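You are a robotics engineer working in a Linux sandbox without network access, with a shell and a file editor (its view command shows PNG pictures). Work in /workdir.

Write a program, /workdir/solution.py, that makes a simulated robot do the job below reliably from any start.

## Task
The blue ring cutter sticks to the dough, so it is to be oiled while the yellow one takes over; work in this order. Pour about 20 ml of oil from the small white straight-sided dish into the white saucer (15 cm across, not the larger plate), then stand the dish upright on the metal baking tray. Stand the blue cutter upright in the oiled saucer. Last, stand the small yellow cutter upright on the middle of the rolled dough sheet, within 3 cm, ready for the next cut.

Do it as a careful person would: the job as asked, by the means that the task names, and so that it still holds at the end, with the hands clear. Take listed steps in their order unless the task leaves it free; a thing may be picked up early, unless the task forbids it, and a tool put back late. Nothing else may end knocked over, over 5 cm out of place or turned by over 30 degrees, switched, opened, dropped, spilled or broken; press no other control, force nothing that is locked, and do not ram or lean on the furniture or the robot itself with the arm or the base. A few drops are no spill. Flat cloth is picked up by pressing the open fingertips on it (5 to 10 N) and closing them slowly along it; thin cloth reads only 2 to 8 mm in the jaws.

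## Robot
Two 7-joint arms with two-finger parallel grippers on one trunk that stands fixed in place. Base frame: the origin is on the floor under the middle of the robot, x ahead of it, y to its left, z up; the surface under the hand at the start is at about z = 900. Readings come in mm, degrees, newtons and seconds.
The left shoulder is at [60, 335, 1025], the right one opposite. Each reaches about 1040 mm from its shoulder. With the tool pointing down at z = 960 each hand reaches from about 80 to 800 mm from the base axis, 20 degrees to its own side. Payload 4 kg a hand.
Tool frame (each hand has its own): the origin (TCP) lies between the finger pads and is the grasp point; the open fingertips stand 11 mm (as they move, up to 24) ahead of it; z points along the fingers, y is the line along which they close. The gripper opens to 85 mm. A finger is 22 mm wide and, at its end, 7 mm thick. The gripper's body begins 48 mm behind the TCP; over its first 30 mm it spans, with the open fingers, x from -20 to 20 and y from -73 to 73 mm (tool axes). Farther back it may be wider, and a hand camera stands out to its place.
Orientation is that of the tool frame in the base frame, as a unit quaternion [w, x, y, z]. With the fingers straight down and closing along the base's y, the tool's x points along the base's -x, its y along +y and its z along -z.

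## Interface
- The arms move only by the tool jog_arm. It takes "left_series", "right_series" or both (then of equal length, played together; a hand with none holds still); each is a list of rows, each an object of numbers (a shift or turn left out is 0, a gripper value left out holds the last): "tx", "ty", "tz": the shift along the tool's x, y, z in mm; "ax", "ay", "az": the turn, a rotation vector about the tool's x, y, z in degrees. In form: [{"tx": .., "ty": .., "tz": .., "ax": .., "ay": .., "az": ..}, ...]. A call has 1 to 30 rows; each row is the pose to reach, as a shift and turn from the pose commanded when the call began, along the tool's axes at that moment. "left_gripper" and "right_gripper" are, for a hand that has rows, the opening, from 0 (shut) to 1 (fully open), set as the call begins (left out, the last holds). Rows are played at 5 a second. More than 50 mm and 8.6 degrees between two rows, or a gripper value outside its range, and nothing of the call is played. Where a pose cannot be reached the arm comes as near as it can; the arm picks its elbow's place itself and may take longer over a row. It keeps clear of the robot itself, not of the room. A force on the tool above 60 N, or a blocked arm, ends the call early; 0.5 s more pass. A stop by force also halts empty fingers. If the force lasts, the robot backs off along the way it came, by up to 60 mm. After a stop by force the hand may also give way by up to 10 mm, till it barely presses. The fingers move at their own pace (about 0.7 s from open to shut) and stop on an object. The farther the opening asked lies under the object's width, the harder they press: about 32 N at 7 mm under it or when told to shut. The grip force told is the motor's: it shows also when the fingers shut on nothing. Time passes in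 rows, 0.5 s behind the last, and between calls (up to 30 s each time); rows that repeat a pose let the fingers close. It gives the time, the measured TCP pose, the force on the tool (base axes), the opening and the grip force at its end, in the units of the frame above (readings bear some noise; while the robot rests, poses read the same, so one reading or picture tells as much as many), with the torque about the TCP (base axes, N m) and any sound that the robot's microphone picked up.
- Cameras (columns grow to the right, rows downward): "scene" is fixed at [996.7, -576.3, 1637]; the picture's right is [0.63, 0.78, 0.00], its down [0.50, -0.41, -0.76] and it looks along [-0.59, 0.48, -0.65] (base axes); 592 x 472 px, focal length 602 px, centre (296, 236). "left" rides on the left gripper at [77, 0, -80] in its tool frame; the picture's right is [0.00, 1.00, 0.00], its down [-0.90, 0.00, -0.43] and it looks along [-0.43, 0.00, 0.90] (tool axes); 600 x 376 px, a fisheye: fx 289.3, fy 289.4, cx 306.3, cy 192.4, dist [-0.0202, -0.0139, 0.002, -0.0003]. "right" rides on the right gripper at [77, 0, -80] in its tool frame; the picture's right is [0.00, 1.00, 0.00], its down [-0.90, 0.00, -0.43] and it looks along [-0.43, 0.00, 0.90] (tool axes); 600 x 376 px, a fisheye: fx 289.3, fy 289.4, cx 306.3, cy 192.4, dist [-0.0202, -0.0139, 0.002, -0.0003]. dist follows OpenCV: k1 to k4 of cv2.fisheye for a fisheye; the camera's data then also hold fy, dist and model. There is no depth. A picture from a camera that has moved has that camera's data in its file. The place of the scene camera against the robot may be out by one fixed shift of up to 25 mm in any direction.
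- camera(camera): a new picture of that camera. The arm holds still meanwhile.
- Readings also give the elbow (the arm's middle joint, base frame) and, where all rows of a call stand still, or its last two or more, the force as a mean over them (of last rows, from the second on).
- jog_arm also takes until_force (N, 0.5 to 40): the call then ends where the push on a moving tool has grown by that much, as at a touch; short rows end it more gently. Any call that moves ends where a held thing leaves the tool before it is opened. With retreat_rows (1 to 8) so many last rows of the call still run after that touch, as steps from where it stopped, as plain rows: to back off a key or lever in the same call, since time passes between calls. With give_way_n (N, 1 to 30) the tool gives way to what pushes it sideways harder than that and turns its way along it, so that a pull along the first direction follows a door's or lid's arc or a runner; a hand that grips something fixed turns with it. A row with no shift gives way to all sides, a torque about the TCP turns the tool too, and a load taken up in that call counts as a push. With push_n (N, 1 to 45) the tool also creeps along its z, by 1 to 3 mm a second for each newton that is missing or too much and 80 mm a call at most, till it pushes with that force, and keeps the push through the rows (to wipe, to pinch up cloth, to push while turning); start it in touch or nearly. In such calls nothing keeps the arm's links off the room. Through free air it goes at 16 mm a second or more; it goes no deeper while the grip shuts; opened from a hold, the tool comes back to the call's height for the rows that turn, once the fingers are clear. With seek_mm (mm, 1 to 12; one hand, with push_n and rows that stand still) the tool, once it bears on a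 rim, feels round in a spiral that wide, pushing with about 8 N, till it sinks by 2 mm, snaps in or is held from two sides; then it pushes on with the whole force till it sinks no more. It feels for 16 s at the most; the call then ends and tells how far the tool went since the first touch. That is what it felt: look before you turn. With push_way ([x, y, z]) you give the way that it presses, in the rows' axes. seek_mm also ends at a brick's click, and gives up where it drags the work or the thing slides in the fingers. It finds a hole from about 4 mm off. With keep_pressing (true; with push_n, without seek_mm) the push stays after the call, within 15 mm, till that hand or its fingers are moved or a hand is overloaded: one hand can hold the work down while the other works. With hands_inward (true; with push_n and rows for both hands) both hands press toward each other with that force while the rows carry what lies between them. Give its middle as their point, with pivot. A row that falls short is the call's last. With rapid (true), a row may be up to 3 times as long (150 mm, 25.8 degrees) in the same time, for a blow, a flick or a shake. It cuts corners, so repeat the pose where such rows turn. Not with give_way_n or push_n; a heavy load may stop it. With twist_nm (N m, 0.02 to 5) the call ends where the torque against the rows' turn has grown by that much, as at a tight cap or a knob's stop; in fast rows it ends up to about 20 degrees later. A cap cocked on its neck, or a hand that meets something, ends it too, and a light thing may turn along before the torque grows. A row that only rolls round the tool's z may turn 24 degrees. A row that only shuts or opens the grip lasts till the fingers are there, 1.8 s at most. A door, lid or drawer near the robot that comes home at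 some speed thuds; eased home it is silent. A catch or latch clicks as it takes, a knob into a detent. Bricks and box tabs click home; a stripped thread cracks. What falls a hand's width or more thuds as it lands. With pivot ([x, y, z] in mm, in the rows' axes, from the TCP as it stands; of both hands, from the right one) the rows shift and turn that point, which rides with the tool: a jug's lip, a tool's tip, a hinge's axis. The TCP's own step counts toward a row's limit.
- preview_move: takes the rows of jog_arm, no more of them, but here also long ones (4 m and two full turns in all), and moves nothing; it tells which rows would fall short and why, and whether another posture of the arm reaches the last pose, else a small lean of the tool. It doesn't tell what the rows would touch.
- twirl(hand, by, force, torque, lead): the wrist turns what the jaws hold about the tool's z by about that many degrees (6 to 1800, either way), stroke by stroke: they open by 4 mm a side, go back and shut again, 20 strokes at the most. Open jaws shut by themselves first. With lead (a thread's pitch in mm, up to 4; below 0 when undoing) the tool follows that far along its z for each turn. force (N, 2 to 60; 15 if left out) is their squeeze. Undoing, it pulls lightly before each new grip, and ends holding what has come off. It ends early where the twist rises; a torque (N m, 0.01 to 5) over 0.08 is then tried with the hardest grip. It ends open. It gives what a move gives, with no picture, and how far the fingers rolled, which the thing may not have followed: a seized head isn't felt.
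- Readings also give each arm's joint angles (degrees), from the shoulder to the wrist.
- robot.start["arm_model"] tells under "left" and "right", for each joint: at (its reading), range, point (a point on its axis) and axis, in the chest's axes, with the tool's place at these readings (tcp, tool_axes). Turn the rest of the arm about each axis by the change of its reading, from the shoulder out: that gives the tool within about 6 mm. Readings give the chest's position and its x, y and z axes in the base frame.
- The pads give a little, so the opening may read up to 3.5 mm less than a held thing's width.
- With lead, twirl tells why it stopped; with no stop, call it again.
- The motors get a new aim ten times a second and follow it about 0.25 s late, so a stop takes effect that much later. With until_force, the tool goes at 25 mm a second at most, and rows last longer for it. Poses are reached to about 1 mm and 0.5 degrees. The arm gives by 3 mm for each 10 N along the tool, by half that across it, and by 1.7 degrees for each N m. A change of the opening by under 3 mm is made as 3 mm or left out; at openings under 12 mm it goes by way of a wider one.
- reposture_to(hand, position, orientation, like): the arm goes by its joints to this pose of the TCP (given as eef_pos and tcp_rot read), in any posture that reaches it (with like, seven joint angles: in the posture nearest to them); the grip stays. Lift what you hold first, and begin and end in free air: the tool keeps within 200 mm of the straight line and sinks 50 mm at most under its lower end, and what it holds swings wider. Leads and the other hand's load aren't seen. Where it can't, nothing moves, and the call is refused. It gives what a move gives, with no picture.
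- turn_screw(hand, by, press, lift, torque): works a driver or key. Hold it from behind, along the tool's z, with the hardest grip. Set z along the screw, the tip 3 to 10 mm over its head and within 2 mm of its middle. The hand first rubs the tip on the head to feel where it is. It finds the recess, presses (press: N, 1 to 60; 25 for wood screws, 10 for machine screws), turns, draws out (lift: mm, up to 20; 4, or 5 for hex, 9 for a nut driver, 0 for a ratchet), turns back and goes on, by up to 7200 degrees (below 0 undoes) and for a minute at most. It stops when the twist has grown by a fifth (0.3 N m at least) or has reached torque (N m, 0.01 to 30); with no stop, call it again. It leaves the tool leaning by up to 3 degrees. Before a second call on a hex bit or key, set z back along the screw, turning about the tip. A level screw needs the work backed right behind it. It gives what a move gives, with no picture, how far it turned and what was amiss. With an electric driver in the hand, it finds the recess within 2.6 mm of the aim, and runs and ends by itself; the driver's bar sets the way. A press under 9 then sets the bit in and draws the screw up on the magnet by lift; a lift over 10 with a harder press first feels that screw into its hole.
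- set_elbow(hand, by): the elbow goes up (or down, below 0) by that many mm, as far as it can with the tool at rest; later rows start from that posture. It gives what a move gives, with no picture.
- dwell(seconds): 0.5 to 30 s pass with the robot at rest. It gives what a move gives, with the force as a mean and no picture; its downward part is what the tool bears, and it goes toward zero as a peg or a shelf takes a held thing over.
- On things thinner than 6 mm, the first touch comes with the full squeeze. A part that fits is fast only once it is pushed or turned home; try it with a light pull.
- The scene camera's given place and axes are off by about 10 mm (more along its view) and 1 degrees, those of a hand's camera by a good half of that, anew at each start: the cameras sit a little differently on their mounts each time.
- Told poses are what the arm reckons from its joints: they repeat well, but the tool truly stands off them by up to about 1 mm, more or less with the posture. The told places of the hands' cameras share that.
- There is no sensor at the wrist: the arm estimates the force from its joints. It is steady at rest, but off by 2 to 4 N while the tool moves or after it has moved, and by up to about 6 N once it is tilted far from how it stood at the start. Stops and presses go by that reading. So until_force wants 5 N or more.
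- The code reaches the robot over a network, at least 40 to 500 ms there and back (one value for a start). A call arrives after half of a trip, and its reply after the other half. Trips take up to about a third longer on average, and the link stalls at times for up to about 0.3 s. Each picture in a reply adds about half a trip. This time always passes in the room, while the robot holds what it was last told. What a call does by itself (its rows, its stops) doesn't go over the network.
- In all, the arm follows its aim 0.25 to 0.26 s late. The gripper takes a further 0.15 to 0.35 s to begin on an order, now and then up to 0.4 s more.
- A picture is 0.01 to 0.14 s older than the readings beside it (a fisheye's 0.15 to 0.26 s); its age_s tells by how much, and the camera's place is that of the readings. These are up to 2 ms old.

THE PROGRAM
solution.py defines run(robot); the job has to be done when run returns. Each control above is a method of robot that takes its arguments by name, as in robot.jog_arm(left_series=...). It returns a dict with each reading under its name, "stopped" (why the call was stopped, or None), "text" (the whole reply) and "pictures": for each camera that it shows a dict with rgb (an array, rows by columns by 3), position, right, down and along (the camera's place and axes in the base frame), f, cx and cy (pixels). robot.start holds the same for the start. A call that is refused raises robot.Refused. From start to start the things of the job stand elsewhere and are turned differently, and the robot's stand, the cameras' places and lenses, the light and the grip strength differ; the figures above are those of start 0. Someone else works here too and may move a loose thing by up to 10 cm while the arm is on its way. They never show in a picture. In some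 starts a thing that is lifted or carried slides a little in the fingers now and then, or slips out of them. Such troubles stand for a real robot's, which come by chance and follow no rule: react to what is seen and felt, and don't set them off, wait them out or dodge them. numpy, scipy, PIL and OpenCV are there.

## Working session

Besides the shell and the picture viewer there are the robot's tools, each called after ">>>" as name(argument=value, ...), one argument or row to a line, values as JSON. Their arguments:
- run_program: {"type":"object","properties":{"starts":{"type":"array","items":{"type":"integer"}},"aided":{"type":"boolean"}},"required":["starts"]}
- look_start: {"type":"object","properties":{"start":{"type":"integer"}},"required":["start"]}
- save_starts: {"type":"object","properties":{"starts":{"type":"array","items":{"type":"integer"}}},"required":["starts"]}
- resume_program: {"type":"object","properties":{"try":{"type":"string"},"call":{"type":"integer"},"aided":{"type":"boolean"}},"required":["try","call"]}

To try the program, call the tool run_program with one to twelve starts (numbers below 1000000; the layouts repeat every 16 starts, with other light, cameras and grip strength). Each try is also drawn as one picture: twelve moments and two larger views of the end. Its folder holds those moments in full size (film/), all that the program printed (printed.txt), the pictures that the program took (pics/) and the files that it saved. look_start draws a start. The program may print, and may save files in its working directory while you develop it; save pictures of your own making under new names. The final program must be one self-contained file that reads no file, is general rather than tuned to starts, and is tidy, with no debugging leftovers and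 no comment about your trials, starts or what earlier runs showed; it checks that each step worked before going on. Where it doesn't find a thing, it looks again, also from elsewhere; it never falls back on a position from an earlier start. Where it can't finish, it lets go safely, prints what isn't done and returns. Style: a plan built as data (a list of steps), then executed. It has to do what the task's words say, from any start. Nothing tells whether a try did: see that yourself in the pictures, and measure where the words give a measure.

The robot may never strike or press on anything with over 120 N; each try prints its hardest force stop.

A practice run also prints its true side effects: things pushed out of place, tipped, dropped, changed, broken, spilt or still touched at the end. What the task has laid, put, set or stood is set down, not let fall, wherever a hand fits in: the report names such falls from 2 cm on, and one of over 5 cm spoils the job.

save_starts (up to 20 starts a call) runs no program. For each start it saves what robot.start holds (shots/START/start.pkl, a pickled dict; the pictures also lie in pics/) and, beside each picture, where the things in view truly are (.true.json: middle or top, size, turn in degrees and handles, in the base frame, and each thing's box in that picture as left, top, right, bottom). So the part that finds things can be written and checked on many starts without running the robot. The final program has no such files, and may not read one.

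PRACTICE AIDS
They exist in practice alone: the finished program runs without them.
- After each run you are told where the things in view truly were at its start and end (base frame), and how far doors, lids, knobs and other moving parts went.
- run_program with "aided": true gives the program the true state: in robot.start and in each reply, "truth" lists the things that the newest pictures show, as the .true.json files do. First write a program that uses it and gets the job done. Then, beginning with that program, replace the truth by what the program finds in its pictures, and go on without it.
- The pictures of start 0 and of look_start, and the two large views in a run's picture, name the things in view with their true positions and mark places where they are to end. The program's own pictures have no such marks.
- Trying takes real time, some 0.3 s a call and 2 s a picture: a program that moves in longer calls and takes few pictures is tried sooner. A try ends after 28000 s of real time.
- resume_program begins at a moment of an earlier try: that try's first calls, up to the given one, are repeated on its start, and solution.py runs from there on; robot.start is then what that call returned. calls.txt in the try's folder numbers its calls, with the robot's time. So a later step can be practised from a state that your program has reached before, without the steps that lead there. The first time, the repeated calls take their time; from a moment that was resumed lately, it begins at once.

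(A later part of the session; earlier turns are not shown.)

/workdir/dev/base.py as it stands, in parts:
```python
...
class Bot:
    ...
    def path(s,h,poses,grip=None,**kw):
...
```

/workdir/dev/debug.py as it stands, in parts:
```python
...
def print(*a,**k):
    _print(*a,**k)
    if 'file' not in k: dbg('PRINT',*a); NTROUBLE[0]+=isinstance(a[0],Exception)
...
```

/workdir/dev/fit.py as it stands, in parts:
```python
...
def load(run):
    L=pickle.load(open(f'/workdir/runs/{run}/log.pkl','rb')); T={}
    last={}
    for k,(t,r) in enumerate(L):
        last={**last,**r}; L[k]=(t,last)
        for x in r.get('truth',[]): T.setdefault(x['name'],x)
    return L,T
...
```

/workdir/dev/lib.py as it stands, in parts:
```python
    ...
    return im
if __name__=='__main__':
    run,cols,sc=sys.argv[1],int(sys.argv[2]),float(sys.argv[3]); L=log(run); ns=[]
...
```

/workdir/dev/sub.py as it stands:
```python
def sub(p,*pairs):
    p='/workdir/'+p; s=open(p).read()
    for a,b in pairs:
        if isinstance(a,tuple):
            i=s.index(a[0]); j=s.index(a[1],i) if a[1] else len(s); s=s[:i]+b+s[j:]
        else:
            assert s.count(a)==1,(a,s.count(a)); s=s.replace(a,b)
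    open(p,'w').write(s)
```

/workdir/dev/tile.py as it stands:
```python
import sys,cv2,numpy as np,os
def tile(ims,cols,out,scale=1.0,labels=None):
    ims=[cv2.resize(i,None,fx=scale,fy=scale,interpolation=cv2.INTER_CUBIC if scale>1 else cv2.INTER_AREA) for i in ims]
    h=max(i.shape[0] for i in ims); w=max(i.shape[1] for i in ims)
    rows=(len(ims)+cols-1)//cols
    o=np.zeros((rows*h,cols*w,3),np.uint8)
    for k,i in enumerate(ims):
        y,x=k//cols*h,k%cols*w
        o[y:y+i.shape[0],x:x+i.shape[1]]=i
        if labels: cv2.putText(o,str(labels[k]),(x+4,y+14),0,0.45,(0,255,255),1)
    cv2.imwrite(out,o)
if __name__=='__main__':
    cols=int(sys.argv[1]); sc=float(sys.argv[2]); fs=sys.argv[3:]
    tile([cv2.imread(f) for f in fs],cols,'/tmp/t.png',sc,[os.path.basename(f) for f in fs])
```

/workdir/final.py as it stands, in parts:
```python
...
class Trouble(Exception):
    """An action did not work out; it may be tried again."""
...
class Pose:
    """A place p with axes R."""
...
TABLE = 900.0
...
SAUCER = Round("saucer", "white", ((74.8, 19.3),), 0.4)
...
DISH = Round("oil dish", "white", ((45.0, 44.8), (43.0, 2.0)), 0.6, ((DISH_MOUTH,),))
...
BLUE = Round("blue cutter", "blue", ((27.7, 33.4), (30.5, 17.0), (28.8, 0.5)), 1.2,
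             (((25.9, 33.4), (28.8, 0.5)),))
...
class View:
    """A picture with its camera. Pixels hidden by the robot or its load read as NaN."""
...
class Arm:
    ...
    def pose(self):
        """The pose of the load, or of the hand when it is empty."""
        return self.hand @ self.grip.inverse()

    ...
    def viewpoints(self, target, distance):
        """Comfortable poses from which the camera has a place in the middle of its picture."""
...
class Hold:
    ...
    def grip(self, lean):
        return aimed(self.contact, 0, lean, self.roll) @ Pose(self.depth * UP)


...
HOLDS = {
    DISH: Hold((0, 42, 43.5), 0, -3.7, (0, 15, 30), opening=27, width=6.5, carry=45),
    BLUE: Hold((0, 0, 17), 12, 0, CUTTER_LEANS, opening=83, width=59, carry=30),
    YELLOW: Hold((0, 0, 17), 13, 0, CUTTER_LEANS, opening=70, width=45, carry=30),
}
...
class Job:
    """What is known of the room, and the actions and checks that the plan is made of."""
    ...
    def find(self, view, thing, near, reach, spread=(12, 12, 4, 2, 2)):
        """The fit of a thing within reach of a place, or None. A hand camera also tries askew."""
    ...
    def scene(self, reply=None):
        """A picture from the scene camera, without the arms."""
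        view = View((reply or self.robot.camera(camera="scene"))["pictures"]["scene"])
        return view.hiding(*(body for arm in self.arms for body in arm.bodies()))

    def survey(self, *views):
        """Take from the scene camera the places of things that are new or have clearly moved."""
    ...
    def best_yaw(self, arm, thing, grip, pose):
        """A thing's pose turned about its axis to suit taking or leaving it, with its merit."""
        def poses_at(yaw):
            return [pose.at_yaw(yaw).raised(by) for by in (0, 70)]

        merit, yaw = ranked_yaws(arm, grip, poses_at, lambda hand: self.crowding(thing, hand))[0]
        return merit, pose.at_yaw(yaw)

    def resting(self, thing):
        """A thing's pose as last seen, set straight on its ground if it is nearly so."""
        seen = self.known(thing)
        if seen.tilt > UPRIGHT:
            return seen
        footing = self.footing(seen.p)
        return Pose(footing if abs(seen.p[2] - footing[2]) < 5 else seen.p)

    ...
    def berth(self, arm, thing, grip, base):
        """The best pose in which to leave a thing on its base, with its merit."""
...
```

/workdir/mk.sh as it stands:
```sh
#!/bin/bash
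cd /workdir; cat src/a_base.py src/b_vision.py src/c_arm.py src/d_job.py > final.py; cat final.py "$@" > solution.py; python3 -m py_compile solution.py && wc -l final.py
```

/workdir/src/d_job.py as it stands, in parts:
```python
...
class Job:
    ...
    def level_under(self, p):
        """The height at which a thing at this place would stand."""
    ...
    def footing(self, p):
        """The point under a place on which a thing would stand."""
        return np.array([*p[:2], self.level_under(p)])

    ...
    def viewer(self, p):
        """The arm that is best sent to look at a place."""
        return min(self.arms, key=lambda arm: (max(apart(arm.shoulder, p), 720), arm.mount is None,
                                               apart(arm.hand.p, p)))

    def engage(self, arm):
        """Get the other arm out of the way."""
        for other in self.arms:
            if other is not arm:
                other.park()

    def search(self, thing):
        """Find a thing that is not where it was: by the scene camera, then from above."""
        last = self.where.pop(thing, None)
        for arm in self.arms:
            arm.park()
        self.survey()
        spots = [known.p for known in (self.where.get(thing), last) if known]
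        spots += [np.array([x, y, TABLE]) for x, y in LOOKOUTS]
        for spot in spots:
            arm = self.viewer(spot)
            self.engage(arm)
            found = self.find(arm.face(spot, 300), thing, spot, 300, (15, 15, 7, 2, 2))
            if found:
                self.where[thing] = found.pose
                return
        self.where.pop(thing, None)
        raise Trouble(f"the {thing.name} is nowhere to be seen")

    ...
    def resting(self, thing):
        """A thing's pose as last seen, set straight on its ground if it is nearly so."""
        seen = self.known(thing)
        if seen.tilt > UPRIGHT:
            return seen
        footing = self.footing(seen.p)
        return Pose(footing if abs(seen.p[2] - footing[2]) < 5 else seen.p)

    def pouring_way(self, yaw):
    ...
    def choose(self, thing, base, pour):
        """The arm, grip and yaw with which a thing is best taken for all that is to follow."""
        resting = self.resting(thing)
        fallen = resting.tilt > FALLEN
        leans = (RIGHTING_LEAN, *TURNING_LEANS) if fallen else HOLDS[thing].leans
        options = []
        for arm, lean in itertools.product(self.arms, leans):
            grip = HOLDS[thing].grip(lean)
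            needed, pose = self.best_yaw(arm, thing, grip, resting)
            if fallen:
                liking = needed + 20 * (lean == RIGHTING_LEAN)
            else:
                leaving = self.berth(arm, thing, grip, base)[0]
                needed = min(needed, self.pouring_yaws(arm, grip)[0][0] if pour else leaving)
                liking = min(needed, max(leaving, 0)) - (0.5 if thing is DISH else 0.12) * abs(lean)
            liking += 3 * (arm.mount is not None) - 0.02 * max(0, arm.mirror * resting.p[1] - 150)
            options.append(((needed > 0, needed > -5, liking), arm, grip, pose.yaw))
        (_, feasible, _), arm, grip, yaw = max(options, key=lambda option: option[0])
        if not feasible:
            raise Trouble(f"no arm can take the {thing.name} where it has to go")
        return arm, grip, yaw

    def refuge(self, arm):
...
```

>>> run_program(
  starts=[1003,1004,1005,1006,1007,1008,1009,1010,1011,1012,1013,1014],
)

```text
start 1003: the program ran to its end; ended at 266 s after 130 calls; force stops 0; side effects: none; picture: runs/022_start1003/film.png
truly, at the start (base frame, mm): oil dish middle [550.0, 27.0, 923.0], turned -95.0 degrees; saucer middle [500.0, -110.0, 910.0], turned -90.0 degrees; baking tray middle [505.0, 320.0, 909.0], turned -90.0 degrees; round dough cutter middle [752.0, -82.0, 925.0], turned -83.0 degrees; small dough cutter middle [442.0, -233.0, 917.0], turned 150.0 degrees; dough sheet middle [839.0, -116.0, 904.0]; dough round middle [724.0, -154.0, 906.0]
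truly, at the end (base frame, mm): oil dish middle [505.0, 318.0, 927.0], turned -62.0 degrees; saucer middle [500.0, -110.0, 910.0], turned -90.0 degrees; baking tray middle [505.0, 320.0, 909.0], turned -90.0 degrees; round dough cutter middle [496.0, -111.0, 923.0], turned -107.0 degrees; small dough cutter middle [840.0, -115.0, 925.0], turned -119.0 degrees; dough sheet middle [839.0, -116.0, 904.0]; large dough cutter middle [710.0, -700.0, 917.0], turned -40.0 degrees
truly, parts that move: top left chest drawer slides from 0 (shut) to 475 (open) mm: 0 at the start, 0 to 0 on the way, 0 at the end; second left chest drawer slides from 0 (shut) to 475 (open) mm: 0 at the start, 0 to 0 on the way, 0 at the end
the saucer holds 19.8 ml of oil
the oil dish stands 2 mm from the baking tray's middle, tilted by 0 degrees
the blue cutter stands 3 mm from the saucer's middle, tilted by 1 degrees
the yellow cutter stands 4 mm from the dough sheet's middle, tilted by 1 degrees

start 1004: the program ran to its end; ended at 299 s after 148 calls; force stops 0; side effects: none; picture: runs/022_start1004/film.png
truly, at the start (base frame, mm): oil dish middle [540.0, 56.0, 923.0], turned 165.0 degrees; saucer middle [434.0, -100.0, 910.0], turned -98.0 degrees; baking tray middle [505.0, 320.0, 909.0], turned -90.0 degrees; round dough cutter middle [752.0, -82.0, 925.0], turned -83.0 degrees; small dough cutter middle [613.0, -125.0, 917.0], turned 86.0 degrees; dough sheet middle [839.0, -116.0, 904.0]; dough scrap middle [702.0, -195.0, 904.0]; dough round middle [724.0, -154.0, 906.0]; dough round middle [734.0, -214.0, 905.0]
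truly, at the end (base frame, mm): oil dish middle [504.0, 322.0, 927.0], turned -164.0 degrees; saucer middle [434.0, -100.0, 910.0], turned -98.0 degrees; baking tray middle [505.0, 320.0, 909.0], turned -90.0 degrees; round dough cutter middle [432.0, -99.0, 923.0], turned -116.0 degrees; small dough cutter middle [843.0, -112.0, 925.0], turned 121.0 degrees; dough sheet middle [839.0, -116.0, 904.0]; large dough cutter middle [710.0, -700.0, 917.0], turned -40.0 degrees
truly, parts that move: top left chest drawer slides from 0 (shut) to 475 (open) mm: 0 at the start, 0 to 0 on the way, 0 at the end; second left chest drawer slides from 0 (shut) to 475 (open) mm: 0 at the start, 0 to 0 on the way, 0 at the end
the saucer holds 20.2 ml of oil
the oil dish stands 2 mm from the baking tray's middle, tilted by 1 degrees
the blue cutter stands 1 mm from the saucer's middle, tilted by 0 degrees
the yellow cutter stands 1 mm from the dough sheet's middle, tilted by 2 degrees

start 1005: the program ran to its end; ended at 255 s after 131 calls; force stops 0; side effects: none; picture: runs/022_start1005/film.png
truly, at the start (base frame, mm): oil dish middle [406.0, -94.0, 923.0], turned -167.0 degrees; saucer middle [571.0, -238.0, 910.0], turned -88.0 degrees; baking tray middle [489.0, 266.0, 909.0], turned 93.0 degrees; round dough cutter middle [752.0, -182.0, 925.0], turned -83.0 degrees; small dough cutter middle [405.0, -277.0, 917.0], turned -103.0 degrees; dough sheet middle [839.0, -216.0, 904.0]; dough scrap middle [702.0, -295.0, 904.0]; dough round middle [734.0, -314.0, 905.0]; dough round middle [724.0, -254.0, 906.0]
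truly, at the end (base frame, mm): oil dish middle [456.0, 215.0, 927.0], turned -86.0 degrees; saucer middle [571.0, -238.0, 910.0], turned -88.0 degrees; baking tray middle [489.0, 266.0, 909.0], turned 93.0 degrees; round dough cutter middle [572.0, -237.0, 923.0], turned -85.0 degrees; small dough cutter middle [841.0, -211.0, 925.0], turned 167.0 degrees; dough sheet middle [839.0, -216.0, 904.0]
truly, parts that move: left table cupboard door turns from 0 (shut) to 108 (open) degrees: 0 at the start, 0 to 0 on the way, 0 at the end; right table cupboard door turns from 0 (shut) to 108 (open) degrees: 0 at the start, 0 to 0 on the way, 0 at the end
the saucer holds 20.0 ml of oil
the oil dish stands 58 mm from the baking tray's middle, tilted by 1 degrees
the blue cutter stands 2 mm from the saucer's middle, tilted by 1 degrees
the yellow cutter stands 2 mm from the dough sheet's middle, tilted by 2 degrees

start 1006: the program ran to its end; ended at 295 s after 142 calls; force stops 0; side effects: none; picture: runs/022_start1006/film.png
truly, at the start (base frame, mm): oil dish middle [432.0, -46.0, 923.0], turned 74.0 degrees; saucer middle [527.0, -247.0, 910.0], turned 90.0 degrees; baking tray middle [505.0, 220.0, 909.0], turned -90.0 degrees; round dough cutter middle [752.0, -182.0, 925.0], turned -83.0 degrees; small dough cutter middle [422.0, -505.0, 917.0], turned -114.0 degrees; dough sheet middle [839.0, -216.0, 904.0]; dough scrap middle [702.0, -295.0, 904.0]; dough round middle [724.0, -254.0, 906.0]
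truly, at the end (base frame, mm): oil dish middle [467.0, 172.0, 927.0], turned 111.0 degrees; saucer middle [527.0, -245.0, 910.0], turned 90.0 degrees; baking tray middle [505.0, 220.0, 909.0], turned -90.0 degrees; round dough cutter middle [529.0, -244.0, 923.0], turned -107.0 degrees; small dough cutter middle [844.0, -217.0, 925.0], turned -174.0 degrees; dough sheet middle [839.0, -216.0, 904.0]
truly, parts that move: left table cupboard door turns from 0 (shut) to 108 (open) degrees: 0 at the start, 0 to 0 on the way, 0 at the end; top left chest drawer slides from 0 (shut) to 475 (open) mm: 0 at the start, 0 to 0 on the way, 0 at the end; right table cupboard door turns from 0 (shut) to 108 (open) degrees: 0 at the start, 0 to 0 on the way, 0 at the end
the saucer holds 19.8 ml of oil
the oil dish stands 51 mm from the baking tray's middle, tilted by 1 degrees
the blue cutter stands 2 mm from the saucer's middle, tilted by 2 degrees
the yellow cutter is not between the fingers
the yellow cutter stands 3 mm from the dough sheet's middle, tilted by 1 degrees

start 1007: the program ran to its end; ended at 254 s after 122 calls; force stops 0; side effects: none; picture: runs/022_start1007/film.png
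truly, at the start (base frame, mm): oil dish middle [448.0, -47.0, 923.0], turned -173.0 degrees; saucer middle [491.0, -185.0, 910.0], turned 91.0 degrees; baking tray middle [455.0, 220.0, 909.0], turned -90.0 degrees; round dough cutter middle [702.0, -182.0, 925.0], turned -83.0 degrees; small dough cutter middle [378.0, -462.0, 917.0], turned 175.0 degrees; dough sheet middle [789.0, -216.0, 904.0]; dough scrap middle [652.0, -295.0, 904.0]; dough round middle [674.0, -254.0, 906.0]; dough round middle [684.0, -314.0, 905.0]
truly, at the end (base frame, mm): oil dish middle [436.0, 218.0, 927.0], turned -99.0 degrees; saucer middle [491.0, -185.0, 910.0], turned 91.0 degrees; baking tray middle [455.0, 220.0, 909.0], turned -90.0 degrees; round dough cutter middle [490.0, -184.0, 923.0], turned -78.0 degrees; small dough cutter middle [790.0, -211.0, 925.0], turned 120.0 degrees; dough sheet middle [789.0, -216.0, 904.0]; large dough cutter middle [660.0, -800.0, 917.0], turned -40.0 degrees
truly, parts that move: left table cupboard door turns from 0 (shut) to 108 (open) degrees: 0 at the start, 0 to 0 on the way, 0 at the end; top left chest drawer slides from 0 (shut) to 475 (open) mm: 0 at the start, 0 to 0 on the way, 0 at the end; second left chest drawer slides from 0 (shut) to 475 (open) mm: 0 at the start, 0 to 0 on the way, 0 at the end; right table cupboard door turns from 0 (shut) to 108 (open) degrees: 0 at the start, 0 to 0 on the way, 0 at the end
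the saucer holds 19.6 ml of oil
the oil dish stands 20 mm from the baking tray's middle, tilted by 0 degrees
the blue cutter stands 1 mm from the saucer's middle, tilted by 2 degrees
the yellow cutter stands 5 mm from the dough sheet's middle, tilted by 1 degrees

start 1008: the program ran to its end; ended at 291 s after 155 calls; force stops 0; side effects: none; picture: runs/022_start1008/film.png
truly, at the start (base frame, mm): oil dish middle [386.0, 60.0, 923.0], turned -172.0 degrees; saucer middle [459.0, -92.0, 910.0], turned 2.0 degrees; baking tray middle [455.0, 320.0, 909.0], turned -90.0 degrees; round dough cutter middle [702.0, -82.0, 925.0], turned -83.0 degrees; small dough cutter middle [382.0, -464.0, 917.0], turned -57.0 degrees; dough sheet middle [789.0, -116.0, 904.0]; dough scrap middle [652.0, -195.0, 904.0]; dough round middle [674.0, -154.0, 906.0]
truly, at the end (base frame, mm): oil dish middle [422.0, 225.0, 927.0], turned -129.0 degrees; saucer middle [459.0, -92.0, 910.0], turned 2.0 degrees; baking tray middle [455.0, 320.0, 909.0], turned -90.0 degrees; round dough cutter middle [458.0, -92.0, 923.0], turned -79.0 degrees; small dough cutter middle [794.0, -114.0, 925.0], turned -67.0 degrees; dough sheet middle [789.0, -116.0, 904.0]; large dough cutter middle [660.0, -700.0, 917.0], turned -40.0 degrees; top left chest drawer middle [548.0, 575.0, 780.0], slid to 0.0 (shut 0.0, open 475.0)
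truly, parts that move: top left chest drawer slides from 0 (shut) to 475 (open) mm: 0 at the start, 0 to 0 on the way, 0 at the end; left table cupboard door turns from 0 (shut) to 108 (open) degrees: 0 at the start, 0 to 0 on the way, 0 at the end
the saucer holds 20.6 ml of oil
the oil dish stands 98 mm from the baking tray's middle, tilted by 1 degrees
the blue cutter stands 1 mm from the saucer's middle, tilted by 1 degrees
the yellow cutter is not between the fingers
the yellow cutter slipped in the fingers
the yellow cutter stands 1 mm from the dough sheet's middle, tilted by 1 degrees

start 1009: the program ran to its end; ended at 276 s after 130 calls; force stops 0; side effects: none; picture: runs/022_start1009/film.png
truly, at the start (base frame, mm): oil dish middle [451.0, 51.0, 923.0], turned -109.0 degrees; saucer middle [527.0, -96.0, 910.0], turned -91.0 degrees; baking tray middle [505.0, 320.0, 909.0], turned -90.0 degrees; round dough cutter middle [752.0, -82.0, 925.0], turned -83.0 degrees; small dough cutter middle [588.0, -433.0, 917.0], turned -120.0 degrees; dough sheet middle [839.0, -116.0, 904.0]; dough scrap middle [702.0, -195.0, 904.0]; dough round middle [724.0, -154.0, 906.0]; dough round middle [734.0, -214.0, 905.0]
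truly, at the end (base frame, mm): oil dish middle [503.0, 319.0, 927.0], turned -71.0 degrees; saucer middle [527.0, -96.0, 910.0], turned -91.0 degrees; baking tray middle [505.0, 320.0, 909.0], turned -90.0 degrees; round dough cutter middle [527.0, -94.0, 923.0], turned -65.0 degrees; small dough cutter middle [843.0, -113.0, 925.0], turned -54.0 degrees; dough sheet middle [839.0, -116.0, 904.0]; large dough cutter middle [710.0, -700.0, 917.0], turned -40.0 degrees
truly, parts that move: top left chest drawer slides from 0 (shut) to 475 (open) mm: 0 at the start, 0 to 0 on the way, 0 at the end; left table cupboard door turns from 0 (shut) to 108 (open) degrees: 0 at the start, 0 to 0 on the way, 0 at the end; second left chest drawer slides from 0 (shut) to 475 (open) mm: 0 at the start, 0 to 0 on the way, 0 at the end
the saucer holds 20.3 ml of oil
the oil dish stands 1 mm from the baking tray's middle, tilted by 0 degrees
the blue cutter stands 2 mm from the saucer's middle, tilted by 3 degrees
the yellow cutter stands 0 mm from the dough sheet's middle, tilted by 2 degrees

start 1010: the program ran to its end; ended at 288 s after 132 calls; force stops 0; side effects: none; picture: runs/022_start1010/film.png
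truly, at the start (base frame, mm): oil dish middle [290.0, 58.0, 923.0], turned -171.0 degrees; saucer middle [360.0, -148.0, 910.0], turned 177.0 degrees; baking tray middle [316.0, 360.0, 909.0], turned -89.0 degrees; round dough cutter middle [602.0, -82.0, 925.0], turned -83.0 degrees; small dough cutter middle [308.0, -438.0, 917.0], turned -128.0 degrees; dough sheet middle [689.0, -116.0, 904.0]; dough scrap middle [552.0, -195.0, 904.0]; dough round middle [584.0, -214.0, 905.0]; dough round middle [574.0, -154.0, 906.0]
truly, at the end (base frame, mm): oil dish middle [355.0, 272.0, 927.0], turned -116.0 degrees; saucer middle [360.0, -148.0, 910.0], turned 177.0 degrees; baking tray middle [316.0, 360.0, 909.0], turned -89.0 degrees; round dough cutter middle [360.0, -148.0, 923.0], turned -87.0 degrees; small dough cutter middle [693.0, -113.0, 925.0], turned 134.0 degrees; dough sheet middle [689.0, -116.0, 904.0]; large dough cutter middle [560.0, -700.0, 917.0], turned -40.0 degrees
the saucer holds 20.3 ml of oil
the oil dish stands 99 mm from the baking tray's middle, tilted by 1 degrees
the blue cutter stands 0 mm from the saucer's middle, tilted by 2 degrees
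the yellow cutter stands 1 mm from the dough sheet's middle, tilted by 1 degrees

start 1011: the program ran to its end; ended at 173 s after 79 calls; force stops 0; side effects: none; picture: runs/022_start1011/film.png
truly, at the start (base frame, mm): oil dish middle [589.0, -107.0, 923.0], turned 160.0 degrees; saucer middle [434.0, -464.0, 910.0], turned 126.0 degrees; baking tray middle [505.0, 170.0, 909.0], turned -90.0 degrees; round dough cutter middle [752.0, -232.0, 925.0], turned -83.0 degrees; small dough cutter middle [585.0, -491.0, 917.0], turned 105.0 degrees; dough sheet middle [839.0, -266.0, 904.0]
truly, at the end (base frame, mm): oil dish middle [505.0, 168.0, 927.0], turned -140.0 degrees; saucer middle [434.0, -464.0, 910.0], turned 126.0 degrees; baking tray middle [505.0, 170.0, 909.0], turned -90.0 degrees; round dough cutter middle [752.0, -232.0, 925.0], turned -83.0 degrees; small dough cutter middle [585.0, -491.0, 917.0], turned 105.0 degrees; dough sheet middle [839.0, -266.0, 904.0]
truly, parts that move: top left chest drawer slides from 0 (shut) to 475 (open) mm: 0 at the start, 0 to 0 on the way, 0 at the end
the saucer holds 19.4 ml of oil
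the oil dish stands 1 mm from the baking tray's middle, tilted by 1 degrees
no arm can take the blue cutter where it has to go
no arm can take the blue cutter where it has to go
no arm can take the blue cutter where it has to go
no arm can take the blue cutter where it has to go
no arm can take the blue cutter where it has to go
no arm can take the blue cutter where it has to go
no arm can take the blue cutter where it has to go
not done: stand the blue cutter in the saucer
not done: stand the yellow cutter on the dough's middle
not done: see that all stands in its place

start 1012: the program ran to its end; ended at 268 s after 137 calls; force stops 0; side effects: none; picture: runs/022_start1012/film.png
truly, at the start (base frame, mm): oil dish middle [473.0, 51.0, 923.0], turned -97.0 degrees; saucer middle [365.0, -129.0, 910.0], turned -13.0 degrees; baking tray middle [376.0, 351.0, 909.0], turned 97.0 degrees; round dough cutter middle [652.0, -82.0, 925.0], turned -83.0 degrees; small dough cutter middle [473.0, -395.0, 917.0], turned 26.0 degrees; dough sheet middle [739.0, -116.0, 904.0]; dough scrap middle [602.0, -195.0, 904.0]; dough round middle [634.0, -214.0, 905.0]; dough round middle [624.0, -154.0, 906.0]
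truly, at the end (base frame, mm): oil dish middle [350.0, 254.0, 927.0], turned -37.0 degrees; saucer middle [365.0, -129.0, 910.0], turned -13.0 degrees; baking tray middle [376.0, 351.0, 909.0], turned 97.0 degrees; round dough cutter middle [364.0, -129.0, 923.0], turned -73.0 degrees; small dough cutter middle [741.0, -112.0, 925.0], turned -30.0 degrees; dough sheet middle [739.0, -116.0, 904.0]; large dough cutter middle [610.0, -700.0, 917.0], turned -40.0 degrees; top left chest drawer middle [498.0, 575.0, 780.0], slid to 0.0 (shut 0.0, open 475.0)
truly, parts that move: top left chest drawer slides from 0 (shut) to 475 (open) mm: 0 at the start, 0 to 0 on the way, 0 at the end; right table cupboard door turns from 0 (shut) to 108 (open) degrees: 0 at the start, 0 to 0 on the way, 0 at the end
the saucer holds 20.2 ml of oil
the oil dish stands 100 mm from the baking tray's middle, tilted by 1 degrees
the blue cutter stands 2 mm from the saucer's middle, tilted by 2 degrees
the yellow cutter is not between the fingers
the yellow cutter stands 3 mm from the dough sheet's middle, tilted by 1 degrees

start 1013: the program ran to its end; ended at 253 s after 128 calls; force stops 0; side effects: none; picture: runs/022_start1013/film.png
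truly, at the start (base frame, mm): oil dish middle [420.0, 0.0, 923.0], turned -90.0 degrees; saucer middle [421.0, -134.0, 910.0], turned 90.0 degrees; baking tray middle [405.0, 270.0, 909.0], turned -90.0 degrees; round dough cutter middle [652.0, -132.0, 925.0], turned -83.0 degrees; small dough cutter middle [457.0, -393.0, 917.0], turned -97.0 degrees; dough sheet middle [739.0, -166.0, 904.0]; dough scrap middle [602.0, -245.0, 904.0]
truly, at the end (base frame, mm): oil dish middle [368.0, 220.0, 927.0], turned -62.0 degrees; saucer middle [421.0, -134.0, 910.0], turned 90.0 degrees; baking tray middle [405.0, 270.0, 909.0], turned -90.0 degrees; round dough cutter middle [419.0, -133.0, 923.0], turned -72.0 degrees; small dough cutter middle [743.0, -163.0, 925.0], turned -5.0 degrees; dough sheet middle [739.0, -166.0, 904.0]; large dough cutter middle [610.0, -750.0, 917.0], turned -40.0 degrees; top left chest drawer middle [498.0, 525.0, 780.0], slid to 0.0 (shut 0.0, open 475.0)
truly, parts that move: top left chest drawer slides from 0 (shut) to 475 (open) mm: 0 at the start, 0 to 0 on the way, 0 at the end; left table cupboard door turns from 0 (shut) to 108 (open) degrees: 0 at the start, 0 to 0 on the way, 0 at the end; right table cupboard door turns from 0 (shut) to 108 (open) degrees: 0 at the start, 0 to 0 on the way, 0 at the end
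the saucer holds 19.8 ml of oil
the oil dish stands 63 mm from the baking tray's middle, tilted by 2 degrees
the blue cutter stands 3 mm from the saucer's middle, tilted by 3 degrees
the yellow cutter stands 2 mm from the dough sheet's middle, tilted by 1 degrees

start 1014: the program ran to its end; ended at 336 s after 139 calls; force stops 0; side effects: none; picture: runs/022_start1014/film.png
truly, at the start (base frame, mm): oil dish middle [518.0, 61.0, 923.0], turned -83.0 degrees; saucer middle [481.0, -93.0, 910.0], turned -89.0 degrees; baking tray middle [455.0, 320.0, 909.0], turned -90.0 degrees; round dough cutter middle [702.0, -82.0, 925.0], turned -83.0 degrees; small dough cutter middle [331.0, -379.0, 917.0], turned 13.0 degrees; dough sheet middle [789.0, -116.0, 904.0]
truly, at the end (base frame, mm): oil dish middle [401.0, 230.0, 927.0], turned -27.0 degrees; saucer middle [481.0, -93.0, 910.0], turned -89.0 degrees; baking tray middle [455.0, 320.0, 909.0], turned -90.0 degrees; round dough cutter middle [482.0, -91.0, 923.0], turned -75.0 degrees; small dough cutter middle [792.0, -112.0, 925.0], turned -81.0 degrees; dough sheet middle [789.0, -116.0, 904.0]; large dough cutter middle [660.0, -700.0, 917.0], turned -40.0 degrees
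truly, parts that move: top left chest drawer slides from 0 (shut) to 475 (open) mm: 0 at the start, 0 to 0 on the way, 0 at the end; right table cupboard door turns from 0 (shut) to 108 (open) degrees: 0 at the start, 0 to 0 on the way, 0 at the end
the saucer holds 21.8 ml of oil
the oil dish stands 98 mm from the baking tray's middle, tilted by 1 degrees
the blue cutter stands 2 mm from the saucer's middle, tilted by 2 degrees
the yellow cutter stands 1 mm from the dough sheet's middle, tilted by 1 degrees
```

```bash
cd /workdir; ls runs/022_start1011/pics | head -100 | tr '\n' ' '; echo; cat runs/022_start1011/pics/000_scene.json 2>/dev/null | head -c 600; python3 - <<'EOF'
import sys,glob; sys.path.insert(0,'/workdir/dev')
from lib import *
fs=sorted(glob.glob('/workdir/runs/022_start1011/pics/*scene.png'))[:6]
tile([cv2.imread(f) for f in fs],3,'/tmp/t.png',0.85,[f[-13:] for f in fs])
EOF
```

```text
000_left.json 000_left.png 000_right.json 000_right.png 000_scene.json 000_scene.png 009_scene.json 009_scene.png 012_right.json 012_right.png 014_right.json 014_right.png 017_right.json 017_right.png 019_right.json 019_right.png 022_right.json 022_right.png 025_scene.json 025_scene.png 026_scene.json 026_scene.png 029_right.json 029_right.png 031_right.json 031_right.png 035_right.json 035_right.png 038_right.json 038_right.png 040_right.json 040_right.png 043_right.json 043_right.png 047_right.json 047_right.png 051_right.json 051_right.png 056_right.json 056_right.png 059_right.json 059_right.png 063_right.json 063_right.png 064_right.json 064_right.png 072_right.json 072_right.png 075_right.json 075_right.png 080_right.json 080_right.png 083_right.json 083_right.png 085_right.json 085_right.png 088_right.json 088_right.png 093_right.json 093_right.png 094_scene.json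 094_scene.png 095_scene.json 095_scene.png 096_scene.json 096_scene.png 097_scene.json 097_scene.png 098_scene.json 098_scene.png 099_scene.json 099_scene.png 100_scene.json 100_scene.png 
{"position": [938.7, 558.3, 1592.3], "right": [-0.8259, 0.5638, 0.0], "down": [0.3244, 0.4752, -0.8179], "along": [-0.4611, -0.6755, -0.5753], "f": 537.6, "cx": 296.0, "cy": 236.0, "age_s": 0.111}
```

View /tmp/t.png

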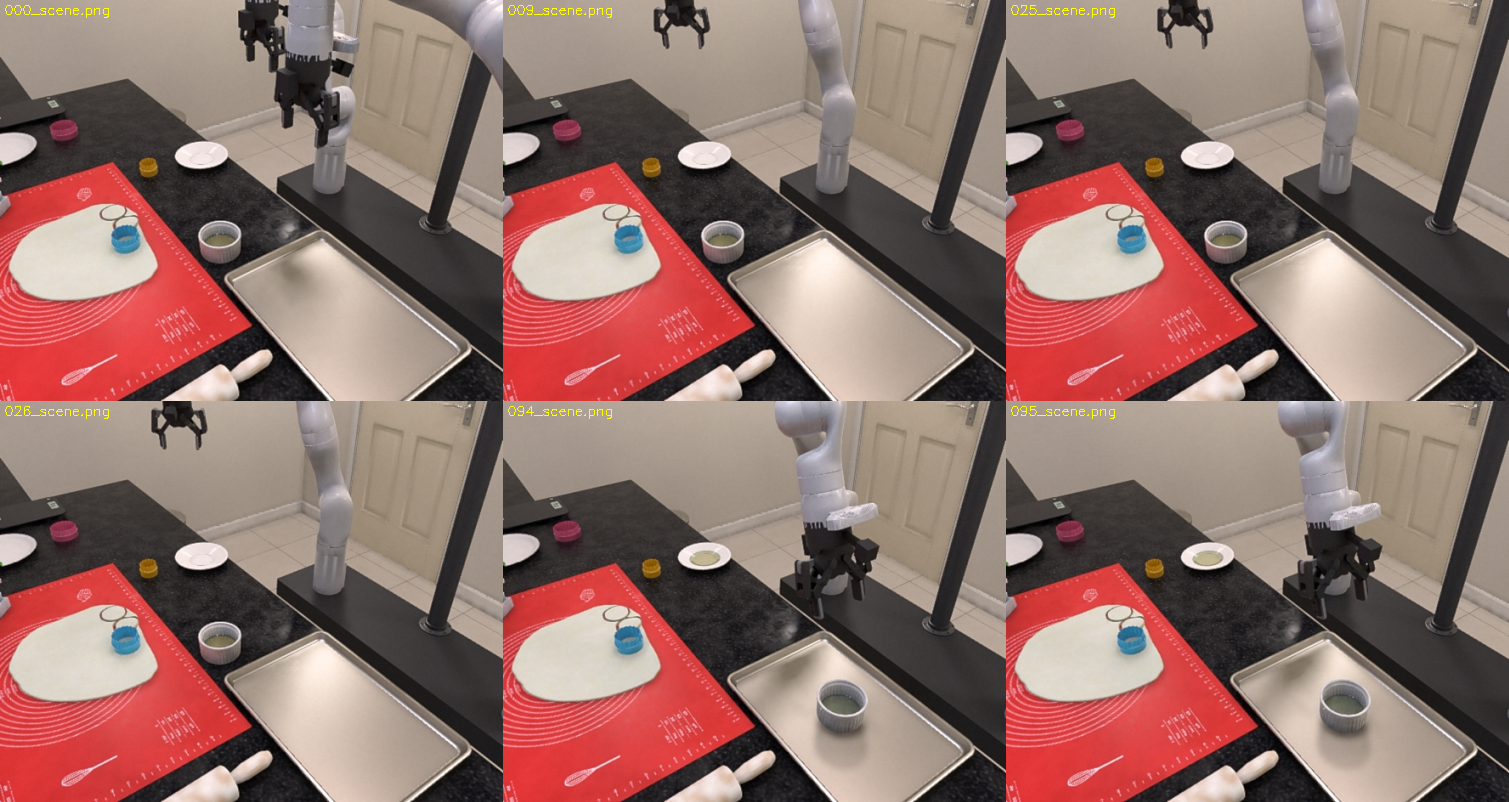

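>>> save_starts(
  starts=[1011,1014],
)

```text
shots/1011: start.pkl, pics/000_scene.true.json, pics/000_right.true.json, pics/000_left.true.json
shots/1014: start.pkl, pics/000_scene.true.json, pics/000_right.true.json, pics/000_left.true.json
```

```bash
cd /workdir && cat >> dev/lib.py <<'EOF'
EOF
cat > dev/replay.py <<'EOF'
import sys,json; sys.path.insert(0,'/workdir/dev')
from lib import *
def pic(run,name):
    p=json.load(open(f'/workdir/runs/{run}/pics/{name}.json')); p['rgb']=cv2.imread(f'/workdir/runs/{run}/pics/{name}.png')[...,::-1]; return p
if __name__=='__main__':
    class R: start=pickle.load(open('/workdir/shots/1011/start.pkl','rb'))
    job=Job(R()); run='022_start1011'; v=View(pic(run,'025_scene'))
    S=np.array([434,-464,900.]); f=job.find(v,SAUCER,S,130,(30,30,30,0,0)); print(f.pose.p)
    job.scene_mount=np.r_[(S-f.pose.p)@v.pose.R,0,0,0]; job.where={SAUCER:Pose(S)}; job.survey(job.first_view,v)
    print({t.name:p.p.round() for t,p in job.where.items()}); print(job.resting(BLUE).p)
    del job.where[DISH]
    for lean in HOLDS[BLUE].leans:
        g=HOLDS[BLUE].grip(lean); a=job.arms[1]; print(lean,job.best_yaw(a,BLUE,g,job.resting(BLUE))[0],job.berth(a,BLUE,g,SAUCER)[0])
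EOF
python3 dev/replay.py
```

```text
[ 423.63741145 -445.59359707  944.3522859 ]
{'saucer': array([ 434., -464.,  900.]), 'baking tray': array([505., 165., 900.]), 'dough sheet': array([ 836., -254.,  900.]), 'oil dish': array([ 585., -113.,  895.]), 'blue cutter': array([ 743., -251.,  889.]), 'yellow cutter': array([ 583., -489.,  899.])}
[ 743.15109575 -251.0464478   888.71641894]
-15 -21.26005122534061 22.0
0 -123.06057016308444 22.0
10 -15.442038276884887 20.8
20 -19.07631233276345 19.9
30 -22.752966752564042 19.6
40 -24.88763429679552 19.6
```

```bash
cd /workdir && cat > /tmp/e7.py <<'EOF'
import sys; sys.path.insert(0,'dev')
from sub import sub
sub('src/d_job.py',
 ('''        footing = self.footing(seen.p)
        return Pose(footing if abs(seen.p[2] - footing[2]) < 5 else seen.p)
''','''        level, z = self.level_under(seen.p), max(seen.p[2], TABLE)
        return Pose([*seen.p[:2], level if abs(z - level) < 5 else z])
'''),
 ('''        if not feasible:
            raise Trouble(f"no arm''','''        if not feasible:
            for doubtful in (thing, base, SAUCER) if pour else (thing, base):
                self.search(doubtful)
            raise Trouble(f"no arm'''),
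 ('''            arm = self.viewer(spot)
            self.engage(arm)
''','''            arm = self.viewer(spot)
            if not arm.viewpoints(spot, 300):
                continue
            self.engage(arm)
'''))
EOF
python3 /tmp/e7.py; python3 dev/replay.py; for s in 1006 1008 1012 1014; do echo $s; grep -c "" runs/022_start$s/calls.txt; ls runs/022_start$s/pics | grep png | sed 's/.png//' | tr '\n' ' ' ; echo; done
```

```text
[ 423.63741145 -445.59359707  944.3522859 ]
{'saucer': array([ 434., -464.,  900.]), 'baking tray': array([505., 165., 900.]), 'dough sheet': array([ 836., -254.,  900.]), 'oil dish': array([ 585., -113.,  895.]), 'blue cutter': array([ 743., -251.,  889.]), 'yellow cutter': array([ 583., -489.,  899.])}
[ 743.15109575 -251.0464478   900.        ]
-15 12.590691948124551 22.0
0 -90.0 22.0
10 18.408704896580275 20.8
20 14.774430840701712 19.9
30 11.09777642090112 19.6
40 8.96310887666964 19.6
1006
142
000_left 000_right 000_scene 009_scene 012_right 014_right 017_right 019_right 022_right 025_scene 026_scene 029_right 031_right 035_right 038_right 040_right 043_right 046_right 050_right 054_right 057_right 061_right 062_right 070_right 073_right 074_right 082_right 084_right 088_right 091_right 093_right 095_right 100_right 102_right 103_scene 105_right 109_right 111_right 113_right 115_right 118_right 120_right 122_right 124_right 129_right 130_scene 132_right 134_right 138_right 140_scene 142_right 144_right 148_right 150_right 152_right 154_right 158_right 160_right 162_right 164_right 169_right 171_scene 
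1008
155
000_left 000_right 000_scene 005_scene 008_right 010_right 013_right 015_right 018_right 021_scene 022_scene 025_right 027_right 031_right 034_right 036_right 039_right 042_right 046_right 050_right 053_right 057_right 058_right 066_right 069_right 070_right 079_right 081_right 085_right 088_right 090_right 092_right 097_right 098_scene 100_right 104_right 106_right 108_right 110_right 113_right 115_right 117_right 119_right 124_right 125_scene 127_right 129_right 133_right 135_scene 137_right 139_right 143_right 145_right 147_right 149_right 155_scene 157_right 159_right 163_right 165_right 167_right 169_right 172_right 174_right 176_right 178_right 183_right 185_scene 
1012
137
000_left 000_right 000_scene 005_scene 008_right 010_right 013_right 015_right 018_right 021_scene 022_scene 025_right 027_right 031_right 034_right 036_right 039_right 042_right 046_right 050_right 053_right 057_right 058_right 066_right 069_right 070_right 079_right 082_right 086_right 088_right 090_right 093_right 097_right 099_scene 101_right 105_right 107_right 109_right 112_right 114_right 116_right 119_right 121_right 126_right 127_scene 129_right 131_right 135_right 137_scene 139_right 141_right 145_right 147_right 149_right 151_right 154_right 156_right 158_right 160_right 165_right 167_scene 
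1014
139
000_left 000_right 000_scene 005_scene 008_left 011_left 014_left 016_left 019_left 022_scene 023_scene 026_right 029_right 032_right 034_right 037_right 040_right 042_right 047_right 049_right 052_right 054_right 058_right 062_right 066_right 069_right 073_right 074_right 082_right 084_right 085_right 094_right 096_right 101_right 103_right 105_right 108_right 112_right 113_scene 115_right 118_right 121_right 123_right 125_right 128_right 130_right 132_right 134_right 139_right 140_scene 142_right 144_right 148_right 150_right 152_right 154_right 158_right 160_right 162_right 164_right 169_right 171_scene 
```

```bash
cd /workdir && python3 - <<'EOF'
import sys,glob; sys.path.insert(0,'/workdir/dev')
from lib import *
S=[(1006,(134,138,144)),(1012,(131,135,141)),(1008,(129,133,139)),(1008,(149,159,163))]
fs=[(s,n) for s,ns in S for n in ns]
tile([cv2.imread(f'/workdir/runs/022_start{s}/pics/{n:03d}_right.png') for s,n in fs],3,'/tmp/t.png',0.7,[f'{s} {n}' for s,n in fs])
EOF
```

```text
(no output)
```

View /tmp/t.png

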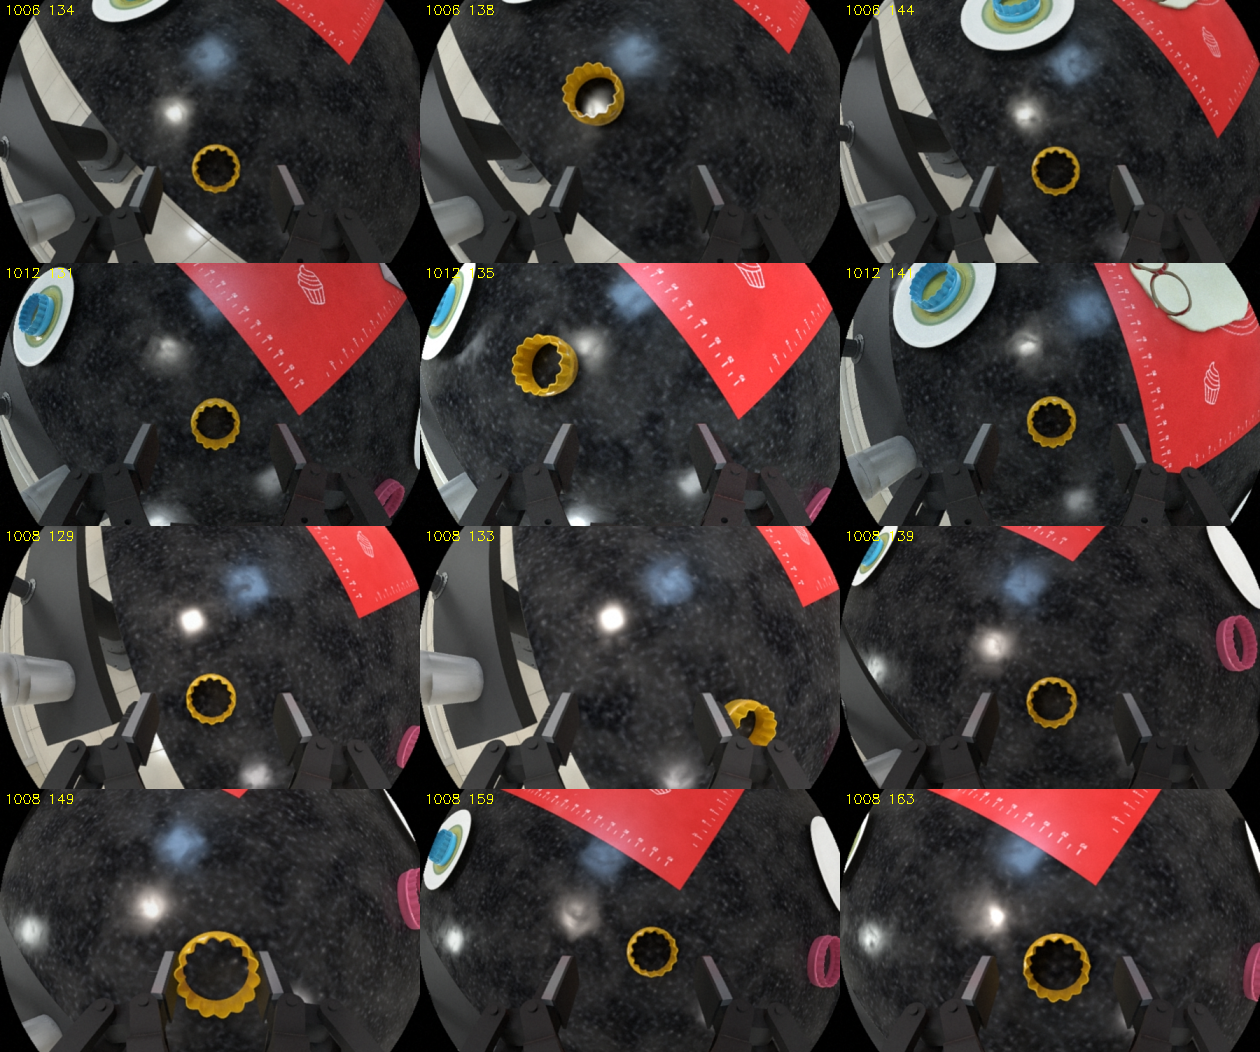

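>>> save_starts(
  starts=[100,101,102,103,104,105,106,107,108,109,110,111,112,113,114,115,116,117,118,119],
)

```text
shots/100: start.pkl, pics/000_scene.true.json, pics/000_right.true.json, pics/000_left.true.json
shots/101: start.pkl, pics/000_scene.true.json, pics/000_right.true.json, pics/000_left.true.json
shots/102: start.pkl, pics/000_scene.true.json, pics/000_right.true.json, pics/000_left.true.json
shots/103: start.pkl, pics/000_scene.true.json, pics/000_right.true.json, pics/000_left.true.json
shots/104: start.pkl, pics/000_scene.true.json, pics/000_right.true.json, pics/000_left.true.json
shots/105: start.pkl, pics/000_scene.true.json, pics/000_right.true.json, pics/000_left.true.json
shots/106: start.pkl, pics/000_scene.true.json, pics/000_right.true.json, pics/000_left.true.json
shots/107: start.pkl, pics/000_scene.true.json, pics/000_right.true.json, pics/000_left.true.json
shots/108: start.pkl, pics/000_scene.true.json, pics/000_right.true.json, pics/000_left.true.json
shots/109: start.pkl, pics/000_scene.true.json, pics/000_right.true.json, pics/000_left.true.json
shots/110: start.pkl, pics/000_scene.true.json, pics/000_right.true.json, pics/000_left.true.json
shots/111: start.pkl, pics/000_scene.true.json, pics/000_right.true.json, pics/000_left.true.json
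shots/112: start.pkl, pics/000_scene.true.json, pics/000_right.true.json, pics/000_left.true.json
shots/113: start.pkl, pics/000_scene.true.json, pics/000_right.true.json, pics/000_left.true.json
shots/114: start.pkl, pics/000_scene.true.json, pics/000_right.true.json, pics/000_left.true.json
shots/115: start.pkl, pics/000_scene.true.json, pics/000_right.true.json, pics/000_left.true.json
shots/116: start.pkl, pics/000_scene.true.json, pics/000_right.true.json, pics/000_left.true.json
shots/117: start.pkl, pics/000_scene.true.json, pics/000_right.true.json, pics/000_left.true.json
shots/118: start.pkl, pics/000_scene.true.json, pics/000_right.true.json, pics/000_left.true.json
shots/119: start.pkl, pics/000_scene.true.json, pics/000_right.true.json, pics/000_left.true.json
```

>>> save_starts(
  starts=[120,121,122,123,124,125,126,127,128,129,130,131,132,133,134,135,136,137,138,139],
)

```text
shots/120: start.pkl, pics/000_scene.true.json, pics/000_right.true.json, pics/000_left.true.json
shots/121: start.pkl, pics/000_scene.true.json, pics/000_right.true.json, pics/000_left.true.json
shots/122: start.pkl, pics/000_scene.true.json, pics/000_right.true.json, pics/000_left.true.json
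shots/123: start.pkl, pics/000_scene.true.json, pics/000_right.true.json, pics/000_left.true.json
shots/124: start.pkl, pics/000_scene.true.json, pics/000_right.true.json, pics/000_left.true.json
shots/125: start.pkl, pics/000_scene.true.json, pics/000_right.true.json, pics/000_left.true.json
shots/126: start.pkl, pics/000_scene.true.json, pics/000_right.true.json, pics/000_left.true.json
shots/127: start.pkl, pics/000_scene.true.json, pics/000_right.true.json, pics/000_left.true.json
shots/128: start.pkl, pics/000_scene.true.json, pics/000_right.true.json, pics/000_left.true.json
shots/129: start.pkl, pics/000_scene.true.json, pics/000_right.true.json, pics/000_left.true.json
shots/130: start.pkl, pics/000_scene.true.json, pics/000_right.true.json, pics/000_left.true.json
shots/131: start.pkl, pics/000_scene.true.json, pics/000_right.true.json, pics/000_left.true.json
shots/132: start.pkl, pics/000_scene.true.json, pics/000_right.true.json, pics/000_left.true.json
shots/133: start.pkl, pics/000_scene.true.json, pics/000_right.true.json, pics/000_left.true.json
shots/134: start.pkl, pics/000_scene.true.json, pics/000_right.true.json, pics/000_left.true.json
shots/135: start.pkl, pics/000_scene.true.json, pics/000_right.true.json, pics/000_left.true.json
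shots/136: start.pkl, pics/000_scene.true.json, pics/000_right.true.json, pics/000_left.true.json
shots/137: start.pkl, pics/000_scene.true.json, pics/000_right.true.json, pics/000_left.true.json
shots/138: start.pkl, pics/000_scene.true.json, pics/000_right.true.json, pics/000_left.true.json
shots/139: start.pkl, pics/000_scene.true.json, pics/000_right.true.json, pics/000_left.true.json
```

>>> save_starts(
  starts=[140,141,142,143,144,145,146,147,148,149,150,151,152,153,154,155,156,157,158,159],
)

```text
shots/140: start.pkl, pics/000_scene.true.json, pics/000_right.true.json, pics/000_left.true.json
shots/141: start.pkl, pics/000_scene.true.json, pics/000_right.true.json, pics/000_left.true.json
shots/142: start.pkl, pics/000_scene.true.json, pics/000_right.true.json, pics/000_left.true.json
shots/143: start.pkl, pics/000_scene.true.json, pics/000_right.true.json, pics/000_left.true.json
shots/144: start.pkl, pics/000_scene.true.json, pics/000_right.true.json, pics/000_left.true.json
shots/145: start.pkl, pics/000_scene.true.json, pics/000_right.true.json, pics/000_left.true.json
shots/146: start.pkl, pics/000_scene.true.json, pics/000_right.true.json, pics/000_left.true.json
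shots/147: start.pkl, pics/000_scene.true.json, pics/000_right.true.json, pics/000_left.true.json
shots/148: start.pkl, pics/000_scene.true.json, pics/000_right.true.json, pics/000_left.true.json
shots/149: start.pkl, pics/000_scene.true.json, pics/000_right.true.json, pics/000_left.true.json
shots/150: start.pkl, pics/000_scene.true.json, pics/000_right.true.json, pics/000_left.true.json
shots/151: start.pkl, pics/000_scene.true.json, pics/000_right.true.json, pics/000_left.true.json
shots/152: start.pkl, pics/000_scene.true.json, pics/000_right.true.json, pics/000_left.true.json
shots/153: start.pkl, pics/000_scene.true.json, pics/000_right.true.json, pics/000_left.true.json
shots/154: start.pkl, pics/000_scene.true.json, pics/000_right.true.json, pics/000_left.true.json
shots/155: start.pkl, pics/000_scene.true.json, pics/000_right.true.json, pics/000_left.true.json
shots/156: start.pkl, pics/000_scene.true.json, pics/000_right.true.json, pics/000_left.true.json
shots/157: start.pkl, pics/000_scene.true.json, pics/000_right.true.json, pics/000_left.true.json
shots/158: start.pkl, pics/000_scene.true.json, pics/000_right.true.json, pics/000_left.true.json
shots/159: start.pkl, pics/000_scene.true.json, pics/000_right.true.json, pics/000_left.true.json
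```

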